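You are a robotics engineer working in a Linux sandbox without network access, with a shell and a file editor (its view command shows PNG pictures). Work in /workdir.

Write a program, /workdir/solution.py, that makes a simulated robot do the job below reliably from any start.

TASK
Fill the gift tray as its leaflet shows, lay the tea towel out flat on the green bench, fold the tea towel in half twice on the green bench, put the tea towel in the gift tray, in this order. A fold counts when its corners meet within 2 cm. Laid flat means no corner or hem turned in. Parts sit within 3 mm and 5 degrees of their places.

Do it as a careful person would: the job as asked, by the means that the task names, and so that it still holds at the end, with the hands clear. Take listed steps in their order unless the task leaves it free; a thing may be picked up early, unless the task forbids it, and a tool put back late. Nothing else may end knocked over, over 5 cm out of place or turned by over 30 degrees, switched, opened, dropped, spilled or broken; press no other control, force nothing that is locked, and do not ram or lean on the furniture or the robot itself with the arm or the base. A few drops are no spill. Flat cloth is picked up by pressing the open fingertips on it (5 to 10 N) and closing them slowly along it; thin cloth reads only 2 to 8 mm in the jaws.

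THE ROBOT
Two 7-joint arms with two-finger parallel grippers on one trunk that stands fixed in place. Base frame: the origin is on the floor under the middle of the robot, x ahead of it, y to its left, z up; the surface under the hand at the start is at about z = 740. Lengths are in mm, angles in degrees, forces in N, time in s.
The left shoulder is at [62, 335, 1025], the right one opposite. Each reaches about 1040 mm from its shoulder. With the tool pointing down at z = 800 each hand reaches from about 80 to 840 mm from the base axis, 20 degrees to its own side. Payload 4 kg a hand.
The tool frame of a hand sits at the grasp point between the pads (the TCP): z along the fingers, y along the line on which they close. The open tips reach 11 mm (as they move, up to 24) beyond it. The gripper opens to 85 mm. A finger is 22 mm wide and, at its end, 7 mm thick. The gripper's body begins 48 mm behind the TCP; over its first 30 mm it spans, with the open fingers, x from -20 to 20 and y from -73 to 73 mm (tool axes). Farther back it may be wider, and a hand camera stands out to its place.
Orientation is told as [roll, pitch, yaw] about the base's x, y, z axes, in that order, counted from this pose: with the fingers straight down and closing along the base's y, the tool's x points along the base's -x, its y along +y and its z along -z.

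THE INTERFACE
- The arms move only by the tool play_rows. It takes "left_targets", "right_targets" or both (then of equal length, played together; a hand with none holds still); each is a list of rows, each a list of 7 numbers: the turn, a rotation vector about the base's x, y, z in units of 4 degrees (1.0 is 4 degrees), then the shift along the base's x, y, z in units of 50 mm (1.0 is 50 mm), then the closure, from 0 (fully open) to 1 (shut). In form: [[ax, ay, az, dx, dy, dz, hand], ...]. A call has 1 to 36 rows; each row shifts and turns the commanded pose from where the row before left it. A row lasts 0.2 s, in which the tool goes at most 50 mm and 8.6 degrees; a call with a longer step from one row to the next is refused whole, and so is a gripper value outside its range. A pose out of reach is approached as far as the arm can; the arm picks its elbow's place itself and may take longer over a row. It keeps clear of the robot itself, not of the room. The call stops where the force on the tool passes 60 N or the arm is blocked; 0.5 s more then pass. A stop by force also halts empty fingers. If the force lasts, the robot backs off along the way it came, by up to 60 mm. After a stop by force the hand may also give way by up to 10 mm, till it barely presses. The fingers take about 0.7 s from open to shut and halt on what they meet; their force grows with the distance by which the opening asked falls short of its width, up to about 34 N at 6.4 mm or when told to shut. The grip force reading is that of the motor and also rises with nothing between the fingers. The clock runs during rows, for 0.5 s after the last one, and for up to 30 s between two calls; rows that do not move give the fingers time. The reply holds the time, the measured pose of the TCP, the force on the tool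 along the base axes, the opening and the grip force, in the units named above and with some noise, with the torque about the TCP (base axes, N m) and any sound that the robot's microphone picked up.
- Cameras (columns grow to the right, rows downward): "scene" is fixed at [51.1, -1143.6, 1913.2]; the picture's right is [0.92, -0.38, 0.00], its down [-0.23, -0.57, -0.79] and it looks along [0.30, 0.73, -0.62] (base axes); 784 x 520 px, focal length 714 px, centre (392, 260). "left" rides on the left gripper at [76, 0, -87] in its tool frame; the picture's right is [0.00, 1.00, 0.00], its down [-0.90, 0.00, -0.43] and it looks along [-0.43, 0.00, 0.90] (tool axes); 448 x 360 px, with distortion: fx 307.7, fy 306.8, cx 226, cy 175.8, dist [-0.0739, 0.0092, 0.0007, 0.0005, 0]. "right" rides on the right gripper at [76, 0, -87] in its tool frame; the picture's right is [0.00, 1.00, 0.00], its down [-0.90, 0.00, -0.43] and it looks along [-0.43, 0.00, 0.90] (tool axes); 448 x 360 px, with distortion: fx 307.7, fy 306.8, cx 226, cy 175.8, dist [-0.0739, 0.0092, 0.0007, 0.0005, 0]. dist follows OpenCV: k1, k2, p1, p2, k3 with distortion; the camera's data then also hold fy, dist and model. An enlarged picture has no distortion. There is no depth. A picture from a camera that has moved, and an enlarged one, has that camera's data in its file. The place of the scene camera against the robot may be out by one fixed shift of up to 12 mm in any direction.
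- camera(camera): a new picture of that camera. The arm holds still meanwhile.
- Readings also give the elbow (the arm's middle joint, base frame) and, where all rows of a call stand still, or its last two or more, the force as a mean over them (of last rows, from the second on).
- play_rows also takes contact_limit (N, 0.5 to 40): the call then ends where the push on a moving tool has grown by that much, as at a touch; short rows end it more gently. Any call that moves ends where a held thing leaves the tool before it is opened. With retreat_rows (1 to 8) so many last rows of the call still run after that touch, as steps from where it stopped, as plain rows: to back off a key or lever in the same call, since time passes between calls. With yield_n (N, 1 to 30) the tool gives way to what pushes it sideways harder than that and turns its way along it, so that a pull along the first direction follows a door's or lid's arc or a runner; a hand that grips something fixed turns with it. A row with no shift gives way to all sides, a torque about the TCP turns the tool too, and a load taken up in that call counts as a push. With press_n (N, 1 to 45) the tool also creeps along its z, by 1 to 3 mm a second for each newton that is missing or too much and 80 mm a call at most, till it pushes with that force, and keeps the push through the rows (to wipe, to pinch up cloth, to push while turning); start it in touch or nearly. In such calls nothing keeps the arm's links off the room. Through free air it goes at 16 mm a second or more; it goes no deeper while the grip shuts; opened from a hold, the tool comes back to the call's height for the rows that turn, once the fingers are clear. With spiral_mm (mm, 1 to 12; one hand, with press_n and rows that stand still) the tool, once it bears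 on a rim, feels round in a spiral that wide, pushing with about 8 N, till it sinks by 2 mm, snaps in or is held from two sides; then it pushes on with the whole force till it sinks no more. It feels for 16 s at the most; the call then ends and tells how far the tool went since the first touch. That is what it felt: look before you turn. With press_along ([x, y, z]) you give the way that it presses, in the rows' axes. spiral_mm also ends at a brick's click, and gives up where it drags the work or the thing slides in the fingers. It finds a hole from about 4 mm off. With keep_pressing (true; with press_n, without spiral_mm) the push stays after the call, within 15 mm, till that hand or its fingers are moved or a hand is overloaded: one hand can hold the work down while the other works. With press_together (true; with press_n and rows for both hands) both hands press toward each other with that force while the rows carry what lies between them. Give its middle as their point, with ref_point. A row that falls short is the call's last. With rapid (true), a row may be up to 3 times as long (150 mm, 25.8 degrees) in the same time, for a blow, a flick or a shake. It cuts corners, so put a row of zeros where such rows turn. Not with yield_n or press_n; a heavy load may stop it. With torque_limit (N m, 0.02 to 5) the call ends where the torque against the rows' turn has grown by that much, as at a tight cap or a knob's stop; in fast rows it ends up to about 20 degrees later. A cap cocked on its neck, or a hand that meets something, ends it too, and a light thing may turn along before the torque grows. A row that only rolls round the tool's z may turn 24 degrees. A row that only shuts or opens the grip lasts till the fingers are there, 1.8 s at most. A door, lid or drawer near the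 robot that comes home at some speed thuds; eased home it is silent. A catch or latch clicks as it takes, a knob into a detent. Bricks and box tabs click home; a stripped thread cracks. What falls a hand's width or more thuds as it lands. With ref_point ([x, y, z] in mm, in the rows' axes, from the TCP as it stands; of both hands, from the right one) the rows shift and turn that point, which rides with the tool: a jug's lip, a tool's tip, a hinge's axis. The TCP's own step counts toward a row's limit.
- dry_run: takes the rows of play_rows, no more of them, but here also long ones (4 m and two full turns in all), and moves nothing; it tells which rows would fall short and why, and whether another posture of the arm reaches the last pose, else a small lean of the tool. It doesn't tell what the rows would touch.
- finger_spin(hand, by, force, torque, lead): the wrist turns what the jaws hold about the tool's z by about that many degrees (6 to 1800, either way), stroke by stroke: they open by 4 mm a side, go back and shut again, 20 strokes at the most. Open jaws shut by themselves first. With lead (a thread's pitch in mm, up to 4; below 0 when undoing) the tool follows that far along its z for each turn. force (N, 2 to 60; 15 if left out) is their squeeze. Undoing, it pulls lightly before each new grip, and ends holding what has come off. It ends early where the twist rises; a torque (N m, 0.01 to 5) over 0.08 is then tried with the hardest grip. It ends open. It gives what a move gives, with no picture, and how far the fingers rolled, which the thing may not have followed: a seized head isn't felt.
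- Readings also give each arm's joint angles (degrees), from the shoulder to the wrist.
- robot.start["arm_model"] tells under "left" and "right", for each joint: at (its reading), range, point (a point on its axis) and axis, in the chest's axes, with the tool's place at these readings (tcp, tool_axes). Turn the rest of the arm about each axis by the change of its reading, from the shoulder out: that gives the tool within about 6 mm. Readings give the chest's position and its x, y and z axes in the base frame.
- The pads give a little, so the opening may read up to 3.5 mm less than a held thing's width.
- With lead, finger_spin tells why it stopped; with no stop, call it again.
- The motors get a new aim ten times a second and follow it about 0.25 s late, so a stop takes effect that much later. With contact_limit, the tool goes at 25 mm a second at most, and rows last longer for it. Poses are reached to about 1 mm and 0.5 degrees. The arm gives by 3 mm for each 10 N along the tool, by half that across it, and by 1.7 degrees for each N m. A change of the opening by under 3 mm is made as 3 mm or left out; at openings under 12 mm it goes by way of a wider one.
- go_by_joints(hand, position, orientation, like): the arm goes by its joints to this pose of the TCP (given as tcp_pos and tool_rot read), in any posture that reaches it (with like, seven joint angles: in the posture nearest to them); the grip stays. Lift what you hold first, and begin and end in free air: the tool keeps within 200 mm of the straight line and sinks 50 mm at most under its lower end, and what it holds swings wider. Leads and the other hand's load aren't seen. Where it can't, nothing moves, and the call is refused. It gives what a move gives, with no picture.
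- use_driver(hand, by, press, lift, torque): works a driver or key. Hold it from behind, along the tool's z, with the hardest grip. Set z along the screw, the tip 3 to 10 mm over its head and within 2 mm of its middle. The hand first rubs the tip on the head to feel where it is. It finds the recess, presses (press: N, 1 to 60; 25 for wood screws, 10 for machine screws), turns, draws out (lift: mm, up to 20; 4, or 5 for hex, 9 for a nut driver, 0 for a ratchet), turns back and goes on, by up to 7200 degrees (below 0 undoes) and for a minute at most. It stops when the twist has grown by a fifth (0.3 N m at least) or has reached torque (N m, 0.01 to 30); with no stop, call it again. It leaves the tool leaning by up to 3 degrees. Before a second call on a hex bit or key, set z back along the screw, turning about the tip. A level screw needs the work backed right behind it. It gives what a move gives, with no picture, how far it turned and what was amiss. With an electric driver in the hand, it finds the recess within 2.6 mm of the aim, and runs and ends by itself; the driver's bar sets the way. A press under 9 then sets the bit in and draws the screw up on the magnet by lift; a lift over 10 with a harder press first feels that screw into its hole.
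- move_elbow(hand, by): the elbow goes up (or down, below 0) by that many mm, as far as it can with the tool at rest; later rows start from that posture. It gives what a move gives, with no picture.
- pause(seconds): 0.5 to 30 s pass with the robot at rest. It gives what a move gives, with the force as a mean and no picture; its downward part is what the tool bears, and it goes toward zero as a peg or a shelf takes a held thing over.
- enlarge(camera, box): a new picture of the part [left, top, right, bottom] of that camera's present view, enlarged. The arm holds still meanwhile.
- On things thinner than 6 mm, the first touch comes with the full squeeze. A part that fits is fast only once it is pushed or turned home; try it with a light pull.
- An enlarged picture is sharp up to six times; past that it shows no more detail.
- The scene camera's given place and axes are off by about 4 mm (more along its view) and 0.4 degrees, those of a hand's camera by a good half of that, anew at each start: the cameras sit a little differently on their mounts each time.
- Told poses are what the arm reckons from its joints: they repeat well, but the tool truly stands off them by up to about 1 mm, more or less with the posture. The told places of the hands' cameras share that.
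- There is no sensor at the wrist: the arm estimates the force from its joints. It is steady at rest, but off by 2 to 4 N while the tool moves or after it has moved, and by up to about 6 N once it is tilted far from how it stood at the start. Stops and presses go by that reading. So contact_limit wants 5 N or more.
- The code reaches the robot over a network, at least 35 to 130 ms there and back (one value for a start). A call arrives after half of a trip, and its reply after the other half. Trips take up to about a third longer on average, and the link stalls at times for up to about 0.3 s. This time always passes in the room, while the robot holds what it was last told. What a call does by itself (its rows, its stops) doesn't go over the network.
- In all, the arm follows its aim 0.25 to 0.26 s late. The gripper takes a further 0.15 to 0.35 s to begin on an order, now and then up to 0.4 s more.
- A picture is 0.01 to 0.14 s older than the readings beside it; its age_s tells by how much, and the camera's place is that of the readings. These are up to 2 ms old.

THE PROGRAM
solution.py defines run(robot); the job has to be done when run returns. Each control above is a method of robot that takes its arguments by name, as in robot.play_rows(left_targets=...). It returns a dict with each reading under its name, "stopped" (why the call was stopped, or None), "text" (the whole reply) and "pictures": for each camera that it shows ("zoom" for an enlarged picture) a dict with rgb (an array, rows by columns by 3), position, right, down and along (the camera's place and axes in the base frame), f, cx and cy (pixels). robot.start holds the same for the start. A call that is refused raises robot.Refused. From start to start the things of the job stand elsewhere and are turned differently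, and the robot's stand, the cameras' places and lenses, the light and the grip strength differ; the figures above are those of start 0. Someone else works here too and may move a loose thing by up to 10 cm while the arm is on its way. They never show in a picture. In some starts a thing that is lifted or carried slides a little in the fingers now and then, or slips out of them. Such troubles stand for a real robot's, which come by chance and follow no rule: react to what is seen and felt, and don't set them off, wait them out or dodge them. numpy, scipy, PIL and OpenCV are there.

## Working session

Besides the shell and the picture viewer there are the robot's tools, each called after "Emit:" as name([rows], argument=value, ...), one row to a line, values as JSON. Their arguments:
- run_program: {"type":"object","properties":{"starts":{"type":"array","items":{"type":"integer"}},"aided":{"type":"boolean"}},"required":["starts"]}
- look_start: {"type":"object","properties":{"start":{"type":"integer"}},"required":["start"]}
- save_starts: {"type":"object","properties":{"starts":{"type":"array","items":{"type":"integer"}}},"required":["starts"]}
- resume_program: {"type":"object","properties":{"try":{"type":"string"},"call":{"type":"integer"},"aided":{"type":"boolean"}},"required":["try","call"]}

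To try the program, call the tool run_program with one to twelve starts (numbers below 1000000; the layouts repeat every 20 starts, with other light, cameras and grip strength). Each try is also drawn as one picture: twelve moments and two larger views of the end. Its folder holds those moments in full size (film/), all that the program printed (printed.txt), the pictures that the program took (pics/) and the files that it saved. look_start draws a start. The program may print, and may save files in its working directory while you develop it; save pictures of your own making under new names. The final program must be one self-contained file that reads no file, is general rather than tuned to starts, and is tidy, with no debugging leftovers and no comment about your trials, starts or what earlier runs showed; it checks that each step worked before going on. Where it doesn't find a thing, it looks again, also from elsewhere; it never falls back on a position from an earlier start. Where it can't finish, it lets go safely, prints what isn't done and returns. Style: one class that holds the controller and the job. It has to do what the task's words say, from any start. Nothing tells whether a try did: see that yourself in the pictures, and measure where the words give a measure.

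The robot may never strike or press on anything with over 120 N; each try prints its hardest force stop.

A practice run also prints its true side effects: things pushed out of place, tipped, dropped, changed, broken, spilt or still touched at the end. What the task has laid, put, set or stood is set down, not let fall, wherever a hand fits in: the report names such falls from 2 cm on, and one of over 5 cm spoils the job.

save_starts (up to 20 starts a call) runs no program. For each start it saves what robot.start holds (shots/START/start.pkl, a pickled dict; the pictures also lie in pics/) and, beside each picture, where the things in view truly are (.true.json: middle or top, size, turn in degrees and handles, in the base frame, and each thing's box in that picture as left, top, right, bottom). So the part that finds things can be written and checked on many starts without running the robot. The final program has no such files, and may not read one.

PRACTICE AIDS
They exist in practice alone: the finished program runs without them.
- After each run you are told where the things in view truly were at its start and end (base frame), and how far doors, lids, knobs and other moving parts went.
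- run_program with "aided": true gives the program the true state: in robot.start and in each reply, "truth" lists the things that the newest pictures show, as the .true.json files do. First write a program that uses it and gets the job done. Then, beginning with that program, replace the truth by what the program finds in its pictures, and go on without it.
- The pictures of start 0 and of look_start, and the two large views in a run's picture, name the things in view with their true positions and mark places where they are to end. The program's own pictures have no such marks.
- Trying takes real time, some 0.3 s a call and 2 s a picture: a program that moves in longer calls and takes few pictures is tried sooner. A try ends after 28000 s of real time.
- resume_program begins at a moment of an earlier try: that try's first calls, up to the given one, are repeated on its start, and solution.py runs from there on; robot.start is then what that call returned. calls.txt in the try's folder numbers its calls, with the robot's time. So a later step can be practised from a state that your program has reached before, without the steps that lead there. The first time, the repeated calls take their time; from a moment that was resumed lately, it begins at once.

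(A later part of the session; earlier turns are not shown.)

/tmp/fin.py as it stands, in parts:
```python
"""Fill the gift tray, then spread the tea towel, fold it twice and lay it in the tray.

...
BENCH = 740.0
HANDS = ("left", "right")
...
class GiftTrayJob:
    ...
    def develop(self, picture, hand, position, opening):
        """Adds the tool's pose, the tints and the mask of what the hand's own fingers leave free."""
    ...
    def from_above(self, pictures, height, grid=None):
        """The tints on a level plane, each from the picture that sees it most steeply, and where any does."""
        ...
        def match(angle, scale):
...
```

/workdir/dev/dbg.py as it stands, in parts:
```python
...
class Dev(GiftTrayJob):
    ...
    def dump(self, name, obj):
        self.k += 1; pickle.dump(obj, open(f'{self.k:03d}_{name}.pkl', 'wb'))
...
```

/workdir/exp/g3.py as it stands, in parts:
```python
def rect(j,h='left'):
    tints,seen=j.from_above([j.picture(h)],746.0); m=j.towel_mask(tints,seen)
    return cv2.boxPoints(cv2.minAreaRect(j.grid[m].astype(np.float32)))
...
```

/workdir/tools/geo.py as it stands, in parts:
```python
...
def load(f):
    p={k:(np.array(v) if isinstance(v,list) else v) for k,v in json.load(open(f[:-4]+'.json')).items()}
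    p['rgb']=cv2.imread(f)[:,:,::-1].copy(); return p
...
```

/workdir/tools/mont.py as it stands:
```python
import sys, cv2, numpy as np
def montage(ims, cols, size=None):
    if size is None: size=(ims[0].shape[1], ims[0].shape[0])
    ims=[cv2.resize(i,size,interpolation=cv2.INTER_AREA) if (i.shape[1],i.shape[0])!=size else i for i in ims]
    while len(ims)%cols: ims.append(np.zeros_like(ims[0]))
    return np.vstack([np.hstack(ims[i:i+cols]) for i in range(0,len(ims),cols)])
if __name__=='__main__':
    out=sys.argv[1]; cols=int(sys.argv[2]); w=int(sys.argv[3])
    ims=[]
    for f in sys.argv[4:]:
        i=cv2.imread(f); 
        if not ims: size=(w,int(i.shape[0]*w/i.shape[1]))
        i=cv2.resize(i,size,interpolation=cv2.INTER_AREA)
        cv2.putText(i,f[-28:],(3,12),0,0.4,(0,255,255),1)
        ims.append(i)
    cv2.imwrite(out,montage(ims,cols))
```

```bash
cd /workdir && python3 /tmp/mock.py | head -28 && cat > /tmp/extract.py <<'E'
import sys,glob,pickle,re,numpy as np
sys.path.insert(0,'/tmp'); import fin
from fin import *
class R: start={}
out=[]
for f in sorted(glob.glob('/workdir/runs/08[7-9]_*/log.txt')+glob.glob('/workdir/runs/09[0-4]_*/log.txt')):
    L=open(f).read().split('\n'); last=None
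    for i,l in enumerate(L):
        m=re.match(r'# saved (\d+)_shape',l)
        if m: last=m[1]
        m=re.match(r'# R (STATE \d+ \d+ folds (\S+) (.*)|in tray)',l)
        if m and last and (m[2] is None or m[2] in('1','2','s1','s2') or m[3].endswith("'press']")):
            try: pics,truth,me,bt=pickle.load(open(f.replace('log.txt',last+'_shape.pkl'),'rb'))
            except Exception as e: print(f,e); continue
            out.append((f.split('/')[-2],last,m[2] or 'tray',pics,truth.get('tea towel'),bt))
pickle.dump(out,open('/tmp/views.pkl','wb')); print(len(out))
E
(nice python3 /tmp/extract.py > /tmp/extract.out 2>&1 &) ; sed -n '/def picture/,/def tip_length/p' dev/30_see.py
```

```text
[420. 302. 264.]
23 [544.  51. 946.] [92.  0.  4.] 85 True [275. 149.]
5 [544.  51. 838.] [92. -0.  4.] 85 True [275. 149.]
4 [544.  51. 763.] [92. -0.  4.] 82 True [275. 149.]
3 [544.  51. 733.] [92. -0.  4.] 82 True [275. 149.]
4 [544.  51. 733.] [92. -0.  4.] 82 True [275. 149.]
10 [511.  50. 733.] [92. -0.  4.] 7 True [279. 117.]
4 [506.  50. 775.] [92.  0.  0.] 7 True [280. 112.]
2 [486.  50. 788.] [92.  0.  0.] 7 True [282.  92.]
5 [456.  49. 854.] [ 92.  -0. -10.] 7 True [286.  62.]
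7 [ 394.   47. 1002.] [ 92.  -0. -10.] 7 True [294.   1.]
15 [252. 373. 999.] [84.  0.  6.] 7 True [ -15. -175.]
4 [252. 373. 926.] [84.  0.  6.] 7 True [ -15. -175.]
4 [321. 366. 894.] [84.  0. -0.] 7 True [ -15. -105.]
3 [371. 361. 872.] [84.  0. -8.] 7 True [-15. -55.]
5 [426. 355. 832.] [ 84.   0. -10.] 7 True [-15.   0.]
5 [463. 351. 786.] [84.  0. -6.] 7 True [-15.  38.]
4 [491. 348. 752.] [84.  0.  0.] 7 True [-15.  66.]
4 [491. 348. 752.] [84.  0.  0.] 7 True [-15.  66.]
9 [510. 346. 750.] [84.  0.  0.] 44 True [-15.  85.]
3 [510. 346. 810.] [84.  0.  0.] 44 True [-15.  85.]
True
----
16 [371.  -7. 797.] [ 0.  0. -8.] 7 True [350. -16.]
3 [371.  -7. 757.] [ 0.  0. -8.] 7 True [350. -16.]
10 [371. 104. 757.] [ 0.  0. -8.] 7 False [240. -28.]
2 [371. 104. 802.] [ 0.  0. -8.] 7 False [240. -28.]
3 [371.  -7. 790.] [ 0.  0. -8.] 7 True [350. -16.]
    def picture(self, hand, around=None, radius=None):
        """A new picture from a hand at rest; with a point and a radius, that spot enlarged."""
        if around is None:
            picture = dict(self.call("camera", camera=hand)["pictures"][hand])
        else:
            lens = self.lens(hand, self.position(hand), self.axes(hand))
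            size = np.array(lens["rgb"].shape[1::-1], float)
            half = np.minimum(radius * lens["f"] / ((around - lens["position"]) @ lens["along"]) * size / size[1], size / 2)
            middle = np.clip(self.project(lens, around), half, size - half)
            box = [int(value) for value in (*(middle - half), *(middle + half))]
            picture = dict(self.call("enlarge", camera=hand, box=box)["pictures"]["zoom"])
        return self.develop(picture, hand, self.position(hand), self.opening(hand))

    def lens(self, hand, position, axes):
        """The data of a hand's camera for some pose of the tool."""
        turned = axes @ Rotation.from_euler("y", -CAMERA_PITCH, degrees=True).as_matrix()
        return dict(self.robot.start["pictures"][hand], position=position + axes @ (CAMERA + self.mount_error[hand]),
                    right=turned[:, 1], down=-turned[:, 0], along=turned[:, 2])

    def develop(self, picture, hand, position, opening):
        """Adds the tool's pose, the tints and the mask of what the hand's own fingers leave free."""
        axes = np.column_stack([-picture["down"], picture["right"], picture["along"]])
        axes = axes @ Rotation.from_euler("y", CAMERA_PITCH, degrees=True).as_matrix()
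        picture.update(hand=hand, tcp=position, axes=axes, opening=opening,
                       position=position + axes @ (CAMERA + self.mount_error[hand]))
        logs = np.log(cv2.GaussianBlur(picture["rgb"].astype(np.float32), (0, 0), 0.6) + 4.0)
        tint = np.dstack([logs[..., 0] - logs[..., 1], logs[..., 2] - logs[..., 1], logs[..., 1]])
        if hand not in self.bench_tint:
            green = (tint[..., 0] + tint[..., 1] < -0.25) & (tint[..., 0] < -0.1) & (tint[..., 2] > 4.1)
            self.bench_tint[hand] = np.median(tint[green], axis=0)
        picture["tint"] = tint - self.bench_tint[hand]
        free = np.ones(tint.shape[:2], np.uint8)
        half, tip = opening / 2, self.tip_length(opening)
        pad = (13.0, ((half - 0.5, tip + 1), (half + 17, tip + 1), (half - 0.5, tip - 40), (half + 17, tip - 40)))
        knuckle = (20.0, ((half + 4, tip - 36), (half + 38, tip - 34), (half, tip - 50), (80.0, -62.0)))
        for width, corners in (pad, knuckle):
            for side in (-1.0, 1.0):
                outline = np.array([[x, side * y, z] for x in (-width, width) for y, z in corners])
                pixels = np.clip(self.project(picture, position + outline @ axes.T), -20000, 20000)
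                cv2.fillConvexPoly(free, cv2.convexHull(pixels.astype(np.int32)), 0)
        picture["free"] = free.astype(np.float32)
        return picture

    def calibrate(self, hand, pictures):
        """Finds how far a camera is off its nominal place from where it sees the open fingers' dark pads."""
        tip = self.tip_length(FULL_OPENING)
        x, y = np.arange(-8.0, 17.0, 0.1), np.arange(33.0, 56.0, 0.1)
        corners = []
        for side in (-1.0, 1.0):
            plane = np.stack(np.meshgrid(x, side * y, tip, indexing="ij"), -1)[:, :, 0]
            view = np.max([self.sample(picture, picture["tcp"] + plane @ picture["axes"].T, "tint")[0][..., 2] for picture in pictures], axis=0)
            inner = y[np.argmin(ndimage.gaussian_filter1d(view[np.abs(x + 2) < 3].mean(axis=0), 3, order=1))]
            front = x[np.argmax(ndimage.gaussian_filter1d(view[:, np.abs(y - inner - 2.0) < 0.5].mean(axis=1), 3, order=1))]
            corners.append([front, side * inner])
        seen = np.mean(corners, axis=0)
        scale = (corners[1][1] - corners[0][1]) / FULL_OPENING
        true = np.array([*((TIP_FRONT, 0.0) - (seen - CAMERA[:2]) / scale), tip - (tip - CAMERA[2]) / scale])
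        self.mount_error[hand] = np.clip(true - CAMERA, -5.0, 5.0)
        self.note('mount', hand, self.mount_error[hand], np.array(corners).ravel())  #DBG

    @staticmethod
    def tip_length(opening):
```

Emit:
resume_program(try="015_start7", call=294, aided=true)

```text
start 7: the program ran to its end; ended at 607 s after 144 calls; force stops 0; side effects: none; picture: runs/095_start7/film.png
truly, at the start (base frame, mm): gift tray middle [419.0, 304.0, 755.0], turned -96.0 degrees; candle tin middle [538.0, 96.0, 761.0], turned -69.0 degrees; match jar middle [608.0, 135.0, 769.0], turned -74.0 degrees; beeswax votive middle [452.0, 69.0, 765.0], turned 117.0 degrees; tin lid middle [286.0, 15.0, 746.0], turned -87.0 degrees; jar cork middle [370.0, 39.0, 751.0], turned 32.0 degrees; tea towel middle [380.0, -123.0, 761.0], its own corners [[476.0, -21.0, 751.0], [485.0, -76.0, 746.0], [312.0, -248.0, 741.0], [407.0, -42.0, 762.0]], 21% lying open; green bench top [588.0, -244.0, 740.0], turned -90.0 degrees; gift tray top [422.0, 342.0, 744.0], turned -96.0 degrees; gift tray leaflet middle [761.0, 136.0, 873.0], turned -94.0 degrees
truly, at the end (base frame, mm): gift tray middle [419.0, 304.0, 755.0], turned -96.0 degrees; candle tin middle [491.0, 201.0, 769.0], turned -69.0 degrees; match jar middle [406.0, 209.0, 777.0], turned -74.0 degrees; beeswax votive middle [325.0, 217.0, 773.0], turned 117.0 degrees; tin lid middle [491.0, 201.0, 787.0], turned -87.0 degrees; jar cork middle [406.0, 209.0, 808.0], turned 32.0 degrees; tea towel middle [441.0, 332.0, 752.0], its own corners [[361.0, 429.0, 756.0], [353.0, 405.0, 749.0], [359.0, 413.0, 745.0], [351.0, 411.0, 759.0]], 24% lying open; green bench top [588.0, -244.0, 740.0], turned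 -90.0 degrees; gift tray top [423.0, 342.0, 744.0], turned -96.0 degrees; yellow t-shirt middle [472.0, -568.0, 775.0], its own corners (two of the hem, then the upper outer ends) [[392.0, -564.0, 743.0], [468.0, -546.0, 742.0], [490.0, -667.0, 741.0], [412.0, -496.0, 743.0]], the middle of its top edge [565.0, -621.0, 742.0], 17% lying open; folded yellow t-shirt middle [460.0, -835.0, 771.0], turned -89.0 degrees; folded yellow t-shirt middle [457.0, -832.0, 750.0], turned -91.0 degrees; gift tray leaflet middle [761.0, 136.0, 873.0], turned -94.0 degrees
```

```bash
cd /workdir && grep "^# R" runs/095_start7/log.txt | grep -v "folded?" | cut -c1-230 | tail -32; ls runs/095_start7 | tail -22 | tr '\n' ' '; cat /tmp/extract.out; grep -A16 "^# R packet" runs/095_start7/log.txt | grep -v saved | cut -c1-150; tail -1 runs/095_start7/log.txt; cd runs/095_start7; python3 ../../tools/mont.py /tmp/m.jpg 4 400 $(ls *.jpg | tail -12)
```

```text
# R meet [[374.0, 94.0], [362.0, -204.0]] [-23.   2.] [-25.  -4.]
# R down mates [374.  94.] [ 362. -204.] 39 [2.4, 1.9] [[398, 72, 747], [388, -183, 747]] TRUE [[387,-203,764],[398,56,751],[374,95,744],[362,-200,752]] open 0.5 top 765 d [260,295,28,46,299,259]
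# R free 41 [42.0, 42.4] [[378, 72, 806], [368, -182, 805]] TRUE [[370,-203,745],[383,67,757],[374,95,741],[360,-201,742]] open 0.51 top 757 d [271,296,11,33,298,269]
# R view TRUE [[370,-203,745],[383,67,757],[374,95,741],[360,-201,742]] open 0.51 top 757 d [271,296,11,33,298,269]
# R STATE 45 445 folds s1 ['hem', 'smooth', 'fold']
# R lifted 52 [0.0] [[358, -186, 799]] TRUE [[367,-205,742],[381,65,757],[372,93,741],[364,-203,741]] open 0.5 top 759 d [271,296,4,33,298,269]
# R lifted 59 [0.0] [[365, 74, 800]] TRUE [[368,-205,742],[366,80,753],[370,94,741],[364,-203,741]] open 0.51 top 753 d [285,297,5,19,299,283]
# R brushed 63 [0.0, 0.0] [[366, 98, 798], [358, -211, 798]] TRUE [[368,-205,742],[366,80,753],[370,94,741],[364,-203,741]] open 0.51 top 753 d [285,297,5,19,299,283]
# R brushed 67 [0.0, 0.0] [[366, 98, 791], [358, -211, 791]] TRUE [[368,-205,742],[366,81,753],[370,94,741],[364,-203,741]] open 0.51 top 753 d [286,297,5,18,299,284]
# R view TRUE [[368,-205,742],[366,81,753],[370,94,741],[364,-203,741]] open 0.51 top 753 d [286,297,5,18,299,284]
# R STATE 71 483 folds 1 ['smooth', 'fold', 'press']
# R pinched 80 [4.8, 6.0] [[385, -165, 742], [559, -165, 742]] TRUE [[371,-166,745],[359,67,753],[364,86,741],[368,-165,742]] open 0.44 top 766 d [233,251,4,23,252,232]
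# R meet [[361.0, 92.0], [568.0, 92.0]] [-4. 57.] [-13.  61.]
# R meet [[360.0, 91.0], [566.0, 90.0]] [-1. 11.] [-2. 11.]
# R down mates [360.  91.] [566.  90.] 91 [4.3, 5.2] [[382, 44, 755], [544, 44, 755]] TRUE [[368,44,759],[357,67,755],[360,88,741],[364,43,755]] open 0.25 top 777 d [26,47,6,25,48,25]
# R free 93 [22.3, 22.1] [[383, 64, 818], [544, 63, 817]] TRUE [[363,101,754],[354,71,748],[360,88,741],[360,77,758]] open 0.27 top 770 d [32,20,25,19,19,13]
# R view TRUE [[363,101,754],[354,71,748],[360,88,741],[360,77,758]] open 0.27 top 770 d [32,20,25,19,19,13]
# R STATE 97 526 folds s2 ['fold', 'press', 'fold']
# R brushed 101 [0.0, 0.0] [[371, 106, 801], [554, 115, 802]] TRUE [[363,101,754],[354,71,748],[360,88,741],[360,77,758]] open 0.27 top 766 d [32,20,25,19,19,13]
# R brushed 105 [0.0, 0.0] [[370, 106, 795], [554, 114, 796]] TRUE [[365,118,753],[354,88,746],[362,104,741],[358,106,756]] open 0.27 top 764 d [33,16,14,19,19,21]
# R view TRUE [[365,118,753],[354,88,746],[362,104,741],[358,106,756]] open 0.27 top 764 d [33,16,14,19,19,21]
# R STATE 109 554 folds 2 ['press', 'fold', 'press']
# R again [(14.8, 15.9)] [(7.6, 17.7)]
# R pinched 120 [7.6] [[509, 56, 744]] TRUE [[373,119,753],[361,90,746],[369,105,741],[364,105,757]] open 0.22 top 782 d [32,17,17,18,19,19]
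# R behind 0 450 TRUE [[374,121,751],[361,91,746],[370,106,741],[364,106,755]] open 0.19 top 825 d [33,15,18,18,18,18]
# R packet 127 [7.2] [[392, 55, 1002]] TRUE [[381,113,859],[398,93,855],[416,103,860],[384,98,855]] open 0.06 top 1038 d [27,33,16,21,36,15]
# R over 132 [7.2] [[252, 371, 926]] TRUE [[236,431,784],[249,410,779],[269,415,781],[236,418,782]] open 0.07 top 964 d [25,33,13,21,37,16]
# R down 139 [7.2] [[492, 347, 747]] TRUE [[362,429,756],[354,405,750],[359,413,745],[352,411,759]] open 0.22 top 786 d [26,16,21,11,20,11]
# R free 142 [43.9] [[509, 345, 800]] TRUE [[361,429,756],[353,405,749],[359,413,745],[351,411,759]] open 0.24 top 781 d [26,16,21,11,20,12]
# R view TRUE [[361,429,756],[353,405,749],[359,413,745],[351,411,759]] open 0.24 top 781 d [26,16,21,11,20,12]
# R in tray 1.0 1.09 [[-76.0, -85.0], [-59.0, 119.0], [80.0, 119.0], [81.0, -97.0]]
# R END TRUE [[361,429,756],[353,405,749],[359,413,745],[351,411,759]] open 0.24 top 781 d [26,16,21,11,20,12]
015_corner.jpg 016_corner.jpg 017_shape.jpg 017_shape.pkl 018_shape.jpg 018_shape.pkl 019_corner.jpg 020_pinched.jpg 021_corner.jpg 022_packet.jpg 023_over.jpg 024_down.jpg 025_free.jpg 026_shape.jpg 026_shape.pkl calls.txt film film.png log.txt pics printed.txt solution.py 124
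# R packet 127 [7.2] [[392, 55, 1002]] TRUE [[381,113,859],[398,93,855],[416,103,860],[384,98,855]] open 0.06 top 1038 d [27,33,16,21,36,15]
[128 t588] move_elbow {'hand': 'left', 'by': 120} L p[388.0 55.4 1025.2] a[90 0 -10] F[1.3 -0.2 0.9] o7.2 g16.4 j3=-24 j7=35 ey=292 left hand out of r
[129 t588] move_elbow {'hand': 'left', 'by': 120} L p[388.0 55.4 1025.3] a[90 0 -10] F[1.3 -0.2 1.0] o7.2 g16.3 j3=-24 j7=35 ey=292 left hand out of r
[130 t592]  L p[253.7 372.5 1022.3] a[84 0 6] F[0.3 0.0 -0.5] o7.2 g16.6 j3=4 j7=105 ey=329 
[131 t593]  L p[254.3 371.0 949.7] a[84 0 6] F[0.3 -1.2 -0.9] o7.2 g16.9 j3=4 j7=104 ey=333 
# R over 132 [7.2] [[252, 371, 926]] TRUE [[236,431,784],[249,410,779],[269,415,781],[236,418,782]] open 0.07 top 964 d [25,33,13,21,37,16]
[133 t594]  L p[321.3 365.6 918.7] a[84 0 0] F[0.5 -0.5 1.3] o7.2 g17.0 j3=4 j7=104 ey=338 
[134 t596]  L p[366.7 359.3 895.8] a[84 0 -8] F[1.3 -1.6 -0.3] o7.2 g16.7 j3=3 j7=107 ey=341 
[135 t597]  L p[422.3 354.6 855.3] a[84 0 -10] F[1.6 -0.6 -0.3] o7.2 g16.5 j3=1 j7=108 ey=348 
[136 t599]  L p[460.3 350.2 810.3] a[84 0 -6] F[1.7 1.5 -1.5] o7.2 g17.0 j3=3 j7=104 ey=342 
[137 t600]  L p[491.8 347.1 776.1] a[84 0 0] F[2.8 -1.7 0.4] o7.2 g17.2 j3=3 j7=103 ey=338 
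[138 t601] {'press_n': 8, 'press_along': [0.0, 0.0, -1.0]} L p[491.6 346.9 771.6] a[84 0 0] F[1.4 -0.6 8.0] o7.2 g16.7 j3=3 j7=103 ey=338 
# R down 139 [7.2] [[492, 347, 747]] TRUE [[362,429,756],[354,405,750],[359,413,745],[352,411,759]] open 0.22 top 786 d [26,16,21,11,20,11]
[140 t604] {'press_n': 8, 'press_along': [0.0, 0.0, -1.0]} L p[508.8 345.5 769.0] a[84 0 0] F[1.5 -1.1 10.0] o45.1 g2.7 j3=3 j7=102 ey=336 
[141 t605]  L p[509.2 345.2 824.5] a[84 0 0] F[1.7 1.0 0.1] o43.9 g0.0 j3=3 j7=101 ey=335 
# real time 789
```

View /tmp/m.jpg

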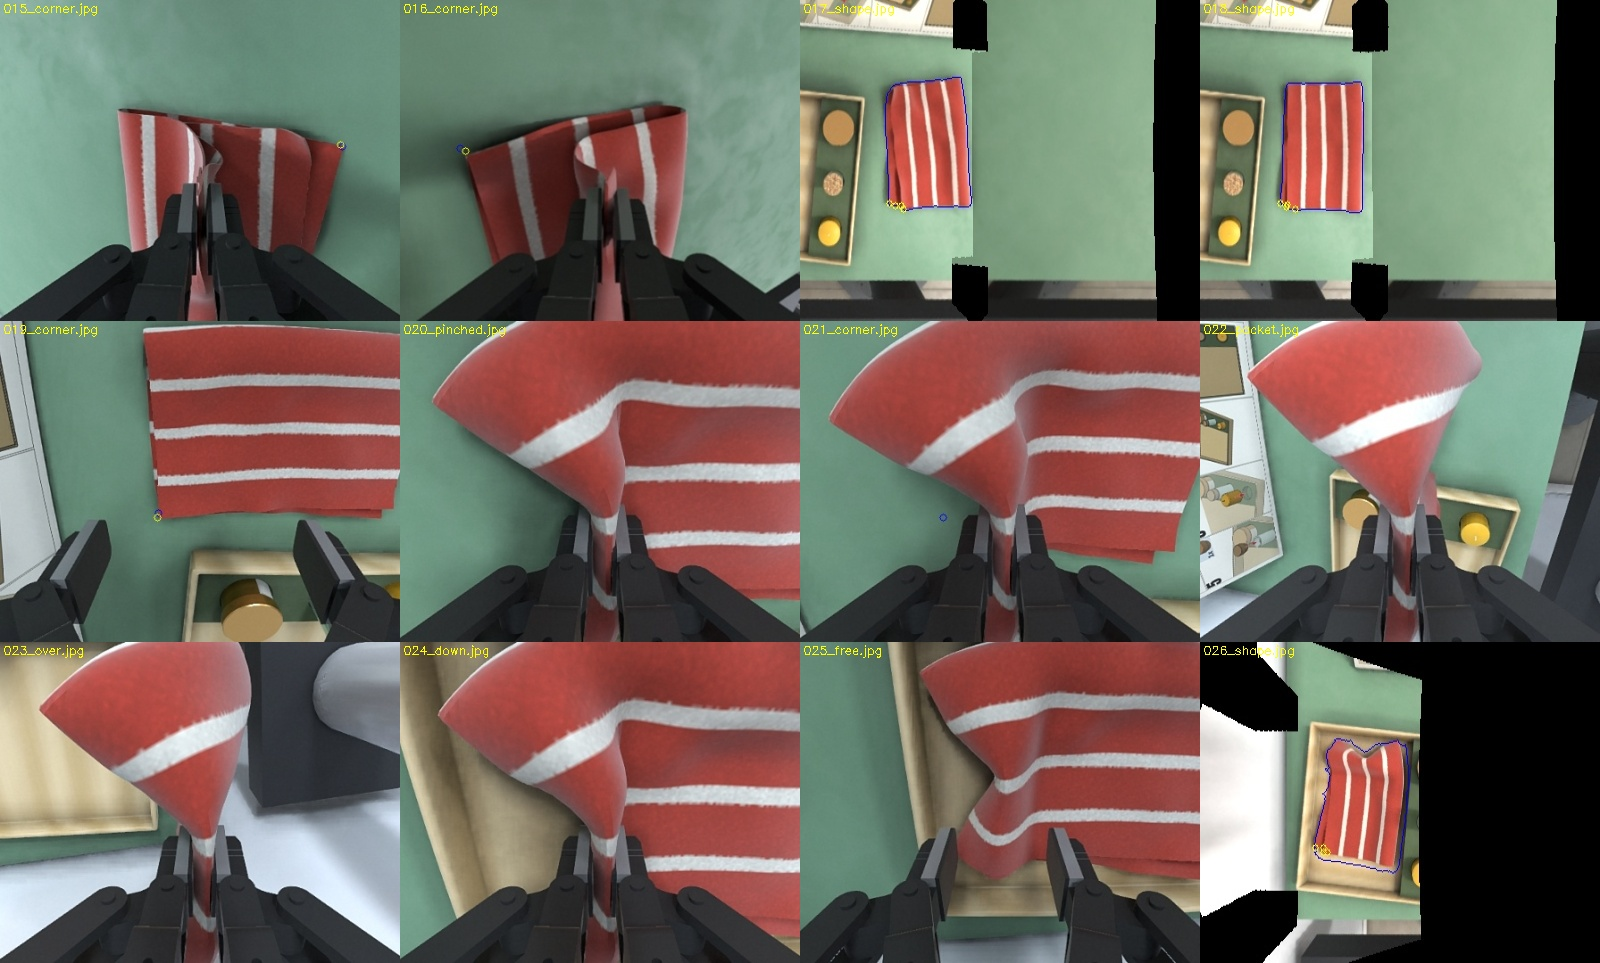

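```bash
cd /workdir && cat tools/layers.py | head -40; for r in 090 093 094 095; do python3 tools/layers.py $r; done 2>&1 | cut -c1-200 | head -120
```

```text
#!/usr/bin/env python3
"""layers.py RUN: corners of layers 2,3,4 relative to layer 1 through fold 2 and the transfer"""
import sys,re,glob,json,numpy as np
for d in sorted(glob.glob(f'runs/{sys.argv[1]}_*')):
    st=None; L=None
    for l in open(d+'/log.txt'):
        if not l.startswith('# R '): continue
        w=l[4:].strip()
        if w.startswith('STATE'):
            st=w.split()[4]
            if st=='1': print(d[-3:])
            continue
        m=re.search(r'TRUE (\[\[.*?\]\])',w)
        if w.startswith('behind') and st=='2': print('      behind',w.split()[1])
        if not m: continue
        c=np.array(json.loads(m[1])); tag=w.split()[0]
        if st=='0' and tag=='pinched':
            o=np.argsort(-c[:,1]); top=list(o[:2])
        if st=='0' and tag=='free':
            t=sorted(top,key=lambda i:-c[i,1]); L=[3-t[0],t[0],t[1],3-t[1]]
        if L is None: continue
        f=lambda v:'('+','.join(f'{x:3d}' for x in v)+')'
        P=re.search(r'\[[^\]]*\]',w)[0] if tag=='pinched' else ''
        if st=='1' and tag=='pinched': print('   1 pinched',f(c[L[0]]),f(c[L[1]]-c[L[0]]),' L3-L4',f(c[L[2]]-c[L[3]]),P); continue
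        if st in('1','s2','2') and tag in('down','free','lifted','brushed','pinched','packet','drawn'):
            print('  ',st.ljust(2),tag.ljust(7),f(c[L[0]]),*[f(c[k]-c[L[0]]) for k in L[1:]],P)
144
   1 pinched (352,115,745) ( -6, -2,  1)  L3-L4 ( -5, -1, 21) [14.0, 7.6]
   1  down    (350,119,746) ( -5, -1,  0) (  1,-42, 31) (  9,-50, 12) 
   1  free    (350,120,744) ( -5, -1,  1) ( -6, -4,  7) (  0,-15, 17) 
   s2 lifted  (341,135,744) ( -4, -3,  0) ( -4, -6,  7) (  4,-14, 16) 
   s2 lifted  (361,188,741) ( -4,  0,  0) ( -5,  0,  8) (  1,  0, 17) 
   2  pinched (414,188,743) ( -1,  2,  7) ( -1, -1,  9) ( -2, -3, 16) [9.7]
      behind 0
   2  packet  (534,192,1001) (  1,  1,  9) (  1, -2, 11) (  2, -5, 18) 
   2  down    (391,415,753) (  0,  2,  6) ( -1, -1,  8) ( -2, -4, 15) 
   2  free    (353,418,745) ( -7,  0,  0) (-14, -5,  3) (-21, -8, 19) 
   2  drawn   (362,423,745) ( -5, -1,  1) ( -6, -6,  4) ( -2, -8, 13) 
145
   1 pinched (384,118,741) ( -5, -3,  2)  L3-L4 ( -3, -1, 10) [14.1, 6.5]
   1  down    (386,123,741) ( -5, -2,  2) ( 11,-50, 69) (  1,-65, 39) 
   1  free    (386,123,741) ( -5, -2,  2) (  1, -2, 12) (  9,-34, 30) 
   s2 lifted  (381,133,741) ( -4, -3,  2) (  2, -1, 11) ( 15,-30, 30) 
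   s2 lifted  (413,200,741) ( -6,  0,  2) (  1,  0, 11) (  6,-26, 32) 
   2  pinched (463,187,743) ( -3,  0, -2) ( -5,  3,  7) (  3,-41, 42) [15.6]
      behind 0
   2  packet  (585,170,1003) ( -6, -9, -7) ( -9, -3,  6) (  6,-44, 43) 
   2  down    (532,292,745) ( -1, 94,  4) (-108,140,  1) (-92,103, 42) 
   2  free    (532,292,745) ( -1, 94,  4) (-159,120,  4) (-119, 99, 31) 
   2  drawn   (543,285,757) ( 12, 97,-12) (-141,134, -9) (-126,110, 18) 
148
   1 pinched (349,117,741) (  6,  0, 14)  L3-L4 (  2,  0, 35) [3.3, 6.3]
   1  down    (347,112,741) (  8,  0, 16) ( 10,-23, 45) (  9,-39, 14) 
   1  free    (348,112,741) (  3,  4,  4) (  3,  5,  6) (  5,-13, 26) 
   s2 lifted  (343,129,741) (  3,  5,  4) (  3,  5,  6) (  7,-11, 25) 
   s2 lifted  (366,182,741) (  3, -1,  2) (  4, -1,  4) (  5,-13, 39) 
   2  pinched (425,172,741) ( -1,  0,  6) (  0,  5, 22) ( -5,-13, 37) [15.3]
      behind 0
   2  packet  (535,158,990) (  1,  0,  8) ( 17, -3, 32) ( 12,-21, 47) 
   2  down    (364,388,746) (  3,  0,  3) ( 17,  3, 27) ( 11,-15, 40) 
   2  free    (355,389,745) ( -6,  1,  0) (  6,  4, 12) ( -6, -8, 31) 
   2  drawn   (359,397,745) (  0,  2,  3) ( 17,  4,  2) (  5, -8, 23) 
152
   1 pinched (358,118,741) ( 11, -1,  8)  L3-L4 ( 12, -1, 32) [4.0, 6.4]
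   1  down    (358,126,741) ( 12, -1,  8) ( 17,-37, 70) (  4,-51, 41) 
   1  free    (358,126,741) ( 12, -1,  9) (  9,  4, 16) (  4,-10, 33) 
   s2 lifted  (351,132,741) ( 11,  4,  9) (  8,  7, 16) (  8, -8, 33) 
   s2 lifted  (381,214,741) ( 11, -1,  9) ( 10,  4, 16) (  4, -8, 32) 
   2  pinched (436,200,741) (  6,  0,  7) (  3, 12, 19) (  3,  6, 24) [8.0]
      behind 0
   2  packet  (556,187,997) (  5,  4, 10) (  8, 15, 24) (  9,  9, 29) 
   2  down    (301,464,747) (  4,  2,  9) (  2, 14, 23) (  2,  8, 28) 
   2  free    (298,461,745) (-16, 11,  0) (-35, 19,  0) (-56,  8,  8) 
   2  drawn   (326,448,745) (-36, 28,  0) (-47, 34, 11) (-53, 22, 26) 
155
   1 pinched (374, 87,741) (  2,  1,  1)  L3-L4 (-17,  0, 18) [3.6, 6.9]
   1  down    (371, 91,741) (  3,  2,  1) (  4,-23, 47) ( 21,-32, 31) 
   1  free    (372, 91,741) (  2,  3,  1) (  0,  5,  3) ( 12, -4, 10) 
   s2 lifted  (368, 99,741) (  2,  3,  1) ( -2,  5,  3) ( 11, -1,  7) 
   s2 lifted  (390,161,741) (  3,  2,  0) (  1,  2,  3) ( 17,  5, 20) 
   2  pinched (405,132,742) (  2,  4,  0) (  1,  5,  3) ( 56,-27, 36) [32.3]
156
   1 pinched (388,124,741) (  3,  4, 10)  L3-L4 (-15,  0, 18) [2.8, 5.6]
   1  down    (405,127,741) (  3,  3,  9) (  1,-60, 67) ( 15,-68, 52) 
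   1  free    (405,127,741) (  3,  3,  9) ( 11,-85, 25) ( 23,-87,  7) 
   s2 lifted  (401,128,741) (  3,  4,  9) ( 36,-72, 20) ( 50,-76,  6) 
   s2 lifted  (423,210,741) (  4,  2,  9) (  6,-78,  7) ( 19,-103,  7) 
   s2 lifted  (424,213,741) (  4,  2,  9) (  9,-79,  8) ( 21,-103,  7) 
   s2 lifted  (417,219,741) (  3,  6,  8) ( 18,  2, 20) ( 22,-106,  7) 
156
   1 pinched (334,140,744) (  1,-13, 22)  L3-L4 ( -3, -2, 37) [3.1, 5.6]
   1  down    (334,143,744) ( -1,-11, 18) (  9,-36, 60) ( 17,-51, 28) 
   1  free    (334,143,743) ( -9, -6,  7) ( -6,  5,  5) (  4, -8, 23) 
   s2 lifted  (327,156,743) ( -7, -8,  6) ( -7,  3,  5) (  5, -7, 22) 
   s2 lifted  (343,228,742) (-10, -3,  9) ( -7,  0,  8) (  2, -9, 29) 
   2  pinched (395,220,757) ( -1, -2, -1) ( -3,  4, -2) ( -4,  3,  5) [7.6]
      behind 0
   2  packet  (516,223,1015) ( -1, -3, -1) ( -3,  3, -1) ( -1,  2,  6) 
   2  down    (390,450,760) ( -1, -3,  2) ( -3,  3,  1) ( -3,  2,  8) 
   2  free    (379,455,755) (-17, -3,-10) (-24,  4, -6) (-28,  0, -1) 
   2  drawn   (406,457,755) (-29, -2, -9) (-30,  3, -8) (-33, -2, -3) 
160
   1 pinched (374,108,741) (  3,  5,  1)  L3-L4 (  2, -5, 17) [8.1, 6.1]
   1  down    (374,108,741) (  3,  4,  1) (  4,-45, 40) (  3,-48, 18) 
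   1  free    (374,108,741) (  4,  4,  1) (  1,  4,  9) (  1, -6, 19) 
   s2 lifted  (372,117,741) (  3,  5,  1) (  1,  4,  9) (  3, -4, 18) 
   s2 lifted  (374,126,741) (  3,  6,  1) (  1,  6,  7) (  5,  4, 12) 
   2  pinched (434,123,741) (  8, 13, 13) ( -1, 13, 16) ( -2, 11, 17) [10.7]
      behind 0
   2  packet  (552,140,1001) ( 11, 15, 12) (  2, 13, 19) (  1, 10, 20) 
   2  down    (366,451,751) ( 16, 15,  8) (  4, 15, 13) (  3, 12, 13) 
   2  free    (360,458,745) (-16,  9,  2) (-37,  4,  1) (-42,  4,  7) 
   2  drawn   (373,459,745) (-23,  3,  0) (-29,  6, 13) (-28,  3, 21) 
173
   1 pinched (347, 97,741) ( 10, -2,  1)  L3-L4 (-26, -2, 15) [3.3, 3.7]
   1  down    (344, 91,741) ( 10,  2,  2) (  7,-21, 41) ( 35,-25, 30) 
   1  free    (345, 92,741) (  4,  2,  1) (  3,  7, 15) ( 22, -1, 11) 
   s2 lifted  (342,106,741) (  3,  2,  1) (  1,  7, 15) ( 21,  3, 11) 
   s2 lifted  (353,173,741) (  0, -2,  2) (  0,  0,  8) ( 20, -2, 11) 
   2  pinched (412,175,746) (  1,  2, 11) ( -4,  2, 20) ( -8,-13, 34) [7.8]
      behind 0
   2  packet  (530,184,1005) (  3,  1, 11) (  3,  2, 19) (  4,-13, 36) 
   2  down    (427,324,750) (  0,  1, 12) ( -3,  2, 19) ( -7,-13, 36) 
   2  free    (404,331,745) ( -2, -4,  0) (-26, -1,  9) (-26,-14, 11) 
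   2  drawn   (428,338,745) (-16, -1,  0) (-15,  0,  6) (-13,-13,  5) 
201
   1 pinched (365,113,741) (  2, -6,  2)  L3-L4 (-13, -2,  5) [13.9, 7.9]
   1  down    (365,120,741) (  2, -7,  2) (  8,-51, 46) ( 21,-51, 42) 
   1  free    (365,119,741) ( -1, -4,  2) (  4,  1, 17) ( 11,-12, 17) 
   s2 lifted  (365,135,741) ( -1, -2,  1) (  3,  2, 10) (  3,-16, 16) 
   s2 lifted  (358,136,741) ( -1, -2,  1) (  3,  3, 10) ( 21,  2, 17) 
202
   1 pinched (342,151,741) (  8,-25,  2)  L3-L4 ( -8,  2, 15) [3.2, 5.6]
   1  down    (343,151,741) (  7,-25,  2) (  0,-43, 69) (  7,-51, 57) 
   1  free    (343,151,741) (  7,-25,  2) (  5,-87, 26) (  3,-77,  7) 
   s2 lifted  (341,154,741) ( 13,-21,  2) (  3,-57, 28) ( -4,-75,  7) 
   s2 lifted  (355,166,741) ( 10,-22,  2) ( 23,-70, 23) ( -8,-73,  9) 
   2  pinched (361,181,741) (  7,-23,  2) ( 14,-69, 26) (-16,-71,  8) [7.7]
      behind 0
   2  packet  (411,156,818) (-17,  6, 22) (-112,-14, 61) (-69,-29, 26) 
   2  down    (342,407,745) (-23, 14, 11) (-13,-57, 17) (-33,-45,  7) 
   2  free    (342,407,745) (-22, 15, 10) ( -9,-54, 15) (-32,-44,  7) 
207
   1 pinched (378, 63,746) ( -8,-10, -1)  L3-L4 (  5,  0,  8) [3.5, 6.4]
   1  down    (379, 65,745) ( -7, -8,  0) (  6,-42, 25) (  0,-44, 20) 
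   1  free    (379, 64,746) ( -7, -7,  1) (  9,-11, 22) (  6,-21, 27) 
```

```bash
cd /workdir && for r in 093 094 095; do python3 tools/hem.py $r; done 2>&1 | cut -c1-220 | head -60; cat > /tmp/rect.py <<'E'
import sys,pickle,numpy as np,cv2
sys.path.insert(0,'/tmp'); import fin
from fin import *
class R: start={}
V=pickle.load(open('/tmp/views.pkl','rb')); out=[]
j=GiftTrayJob(R()); d,_=pickle.load(open('/workdir/cache_7.pkl','rb')); j.__dict__.update(d); j.mount_error={h:np.zeros(3) for h in HANDS}
for run,idx,st,pics,t,bt in V:
    if st not in('1','2') or t is None: continue
    j.bench_tint=bt
    ps=[]
    for p in pics[:2]:
        pos=p['position']; q=j.develop(dict(p),p['hand'],p['tcp'],p['opening']); q['position']=pos; ps.append(q)
    c=np.array(t['own_corners']); m=np.array(t['centre'][:2])
    g=m+np.stack(np.mgrid[-140:141,-180:181],-1)
    tints,seen=j.from_above(ps,BENCH+3,g)
    out.append((run,idx,st,tints.astype(np.float16),c,m))
pickle.dump(out,open('/tmp/rect.pkl','wb')); print(len(out))
E
time python3 /tmp/rect.py
```

```text
tart201/ pinc T276/bar257 stre T272 down T273/bar257 free T270/B292 [22,-16,2] [14,5,2] view T270/B292 [22,-16,2] [14,5,2] view T282/B299 [0,-8,2] [-6,9,-1]
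tart202/ pinc T268/bar260 stre T266 down T266/bar260 free T277/B290 [17,-14,4] [9,0,17] view T277/B290 [17,-14,4] [9,0,17] view T274/B297 [9,-22,2] [-6,2,10]
tart207/ pinc T282/bar258 stre T280 down T281/bar258 free T273/B292 [0,-10,6] [21,9,1] view T273/B292 [0,-10,6] [21,9,1] view T284/B297 [-6,-9,-1] [-1,3,0]
tart209/ pinc T270/bar262 stre T274 down T273/bar260 free T274/B296 [18,-15,16] [29,6,-2] view T274/B296 [18,-15,16] [29,6,-2] view T291/B297 [10,-10,7] [24,-6,0]
tart211/ pinc T286/bar262 stre T287 down T285/bar260 free T282/B298 [9,-9,4] [9,7,6] view T282/B298 [9,-9,4] [9,7,6] view T287/B298 [-1,-7,6] [-1,4,4]
tart212/ pinc T286/bar261 view T57/B71 [51,-130,7] [169,-126,39]
tart214/ pinc T281/bar257 stre T279 down T280/bar256 free T281/B293 [21,-10,19] [8,3,-3] view T281/B293 [21,-10,19] [8,3,-3] view T274/B295 [5,-15,21] [-4,5,0]
tart217/ pinc T271/bar259 stre T274 down T271/bar257 free T275/B296 [9,-20,-1] [25,1,2] view T275/B296 [9,-20,-1] [25,1,2] view T290/B295 [-4,-9,-1] [37,-1,1]
tart218/ pinc T271/bar260 stre T272 down T268/bar258 free T275/B293 [11,-11,14] [9,7,17] view T275/B293 [11,-11,14] [9,7,17] view T283/B297 [-2,-10,14] [0,4,8]
tart219/ pinc T277/bar255 stre T274 down T276/bar255 free T282/B293 [18,-4,11] [5,6,0] view T282/B293 [18,-4,11] [5,6,0] view T284/B298 [7,-4,10] [-4,9,-2]
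tart7/lo pinc T277/bar253 stre T277 down T275/bar253 free T285/B295 [19,-3,5] [8,7,0] view T285/B295 [19,-3,5] [8,7,0] view T293/B298 [10,1,8] [3,6,2]
tart7/lo pinc T261/bar256 stre T259 down T260/bar255 free T271/B296 [9,-28,16] [10,-2,3] view T271/B296 [9,-28,16] [10,-2,3] view T286/B297 [-4,-13,12] [4,-2,1]
51
real	0m6.955s
user	0m6.340s
sys	0m0.898s
```

```bash
cd /workdir; grep -n "OVERLAY =" old/10_b0*.py; grep -n "def smooth" -A14 old/70_b087.py | head -50; grep -n "def smooth" -A14 old/70_b088.py | head -50; python3 tools/hem.py 087 | cut -c1-220; cat > /tmp/show.py <<'E'
import pickle,numpy as np,cv2
V=pickle.load(open('/tmp/rect.pkl','rb'))
def rgb(t):
    t=t.astype(np.float32); g=np.exp(t[...,2]+5.0); return np.clip(np.dstack([g*np.exp(t[...,1]-.21),g,g*np.exp(t[...,0]-.23)]),0,255).astype(np.uint8)
tiles=[]
for run,idx,st,t,c,m in V:
    if st!='2': continue
    D=np.linalg.norm(c[:,None]-c[None],axis=-1).max(); Dxy=np.linalg.norm(c[:,None,:2]-c[None,:,:2],axis=-1).max()
    im=np.ascontiguousarray(rgb(t)[10:-10,80:-80][::-1,::-1]); cv2.putText(im,f'{run[:3]} {run[-3:]} {D:.0f}/{Dxy:.0f}',(2,12),0,0.45,(0,255,255),1)
    tiles.append((D,im))
tiles=[t for _,t in sorted(tiles,key=lambda x:x[0])]
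while len(tiles)%7: tiles.append(tiles[0]*0)
cv2.imwrite('/tmp/m.jpg',np.vstack([np.hstack(tiles[i:i+7]) for i in range(0,len(tiles),7)]))
E
python3 /tmp/show.py
```

```text
old/10_b088.py:69:OVERLAY = {1: (3.0, 6.0), 2: (3.0, 0.0)}
old/10_b090.py:71:OVERLAY = {1: (8.0, 3.0), 2: (3.0, 0.0)}
old/10_b093.py:73:OVERLAY = {1: (8.0, -2.0), 2: (3.0, 0.0)}
294:    def smooth_towel(self, shape):
295-        """Strokes the two corners flat by which the towel was laid out."""
296-        self.steps.append("smooth")
297-        self.note('R STATE', self.n, round(self.state['t']), 'folds', 's', self.steps[-3:])  #DBG
298-        _, b, c, _ = self.squared(shape)
299-        self.iron({hand: (corner - 6.0 * way, way) for hand, corner, way in (
300-            ("left", b, self.unit(shape.ahead + 1.5 * shape.left)), ("right", c, self.unit(shape.ahead - 1.5 * shape.left)))}, BENCH + LAYER)
301-
302-    def fold_first(self, shape):
303-        """Hangs the towel from its left hem, lays the lower half out away from the robot and the upper half back on it."""
304-        self.steps.append("fold")
305-        a, b, _, _ = self.squared(shape)
306-        self.pinch(self.side_grips(b, a, -1.0, 1), 115.0 - self.heading(b - a))
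307-        span, half = self.bar()[2], LENGTH / 2 - 14.0
308-        near, y = max(self.spot[0] - 75.0, self.front + 110.0), min(self.zone[1] - WIDTH / 2 - 65.0, -30.0)
298:    def smooth_towel(self, shape):
299-        """Strokes the two corners flat by which the towel was laid out."""
300-        self.steps.append("smooth")
301-        self.note('R STATE', self.n, round(self.state['t']), 'folds', 's', self.steps[-3:])  #DBG
302-        _, b, c, _ = self.squared(shape)
303-        self.iron({hand: (corner - 6.0 * way, way) for hand, corner, way in (
304-            ("left", b, self.unit(shape.ahead + 1.5 * shape.left)), ("right", c, self.unit(shape.ahead - 1.5 * shape.left)))}, BENCH + LAYER)
305-
306-    def fold_first(self, shape):
307-        """Hangs the towel from its left hem, lays the lower half out away from the robot and the upper half back on it."""
308-        self.steps.append("fold")
309-        a, b, _, _ = self.squared(shape)
310-        self.pinch(self.side_grips(b, a, -1.0, 1), 115.0 - self.heading(b - a))
311-        span, half = self.bar()[2], LENGTH / 2 - 22.0
312-        near, y = max(self.spot[0] - 75.0, self.front + 110.0), min(self.zone[1] - WIDTH / 2 - 65.0, -30.0)
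tart136/ pinc T281/bar265 view T288/B295 [5,423,0] [13,401,-4]
tart136/ pinc T281/bar264 view T281/B294 [-292,422,2] [283,430,-1]
tart136/ pinc T281/bar264 view T286/B295 [-72,424,0] [-44,353,0]
tart136/ pinc T276/bar266 stre T274 down T274/bar267 free T279/B297 [15,-6,11] [6,12,18] view T291/B295 [7,8,11] [-4,12,10]
tart137/ pinc T280/bar266 stre T279 down T279/bar266 free T277/B293 [4,-4,6] [24,11,0] view T282/B292 [0,-5,5] [12,4,2]
tart138/ pinc T279/bar265 stre T281 down T281/bar265 free T280/B296 [1,-3,6] [18,14,0] view T284/B297 [-1,-5,1] [7,8,2]
tart139/ pinc T284/bar266 stre T276 down T277/bar265 free T276/B294 [21,-9,3] [17,9,-1] view T285/B296 [-11,-12,5] [2,-2,1]
tart140/ pinc T281/bar259 stre T279 down T281/bar259 free T280/B290 [0,-5,16] [5,5,3] view T290/B294 [-24,-17,6] [-7,-13,0]
tart141/ pinc T278/bar263 stre T280 down T280/bar262 free T278/B295 [7,-9,15] [13,8,2] view T286/B292 [-9,-7,9] [5,-1,2]
tart147/ pinc T273/bar264 stre T272 down T271/bar264 free T279/B292 [20,-5,10] [23,8,15] view T284/B290 [13,-7,5] [18,-1,12]
tart149/ pinc T264/bar265 stre T267 view T275/B291 [18,-5,5] [31,11,2]
tart151/ pinc T281/bar264 stre T279 down T282/bar263 free T283/B293 [28,-6,2] [7,5,2] view T292/B297 [-4,-4,1] [3,1,2]
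```

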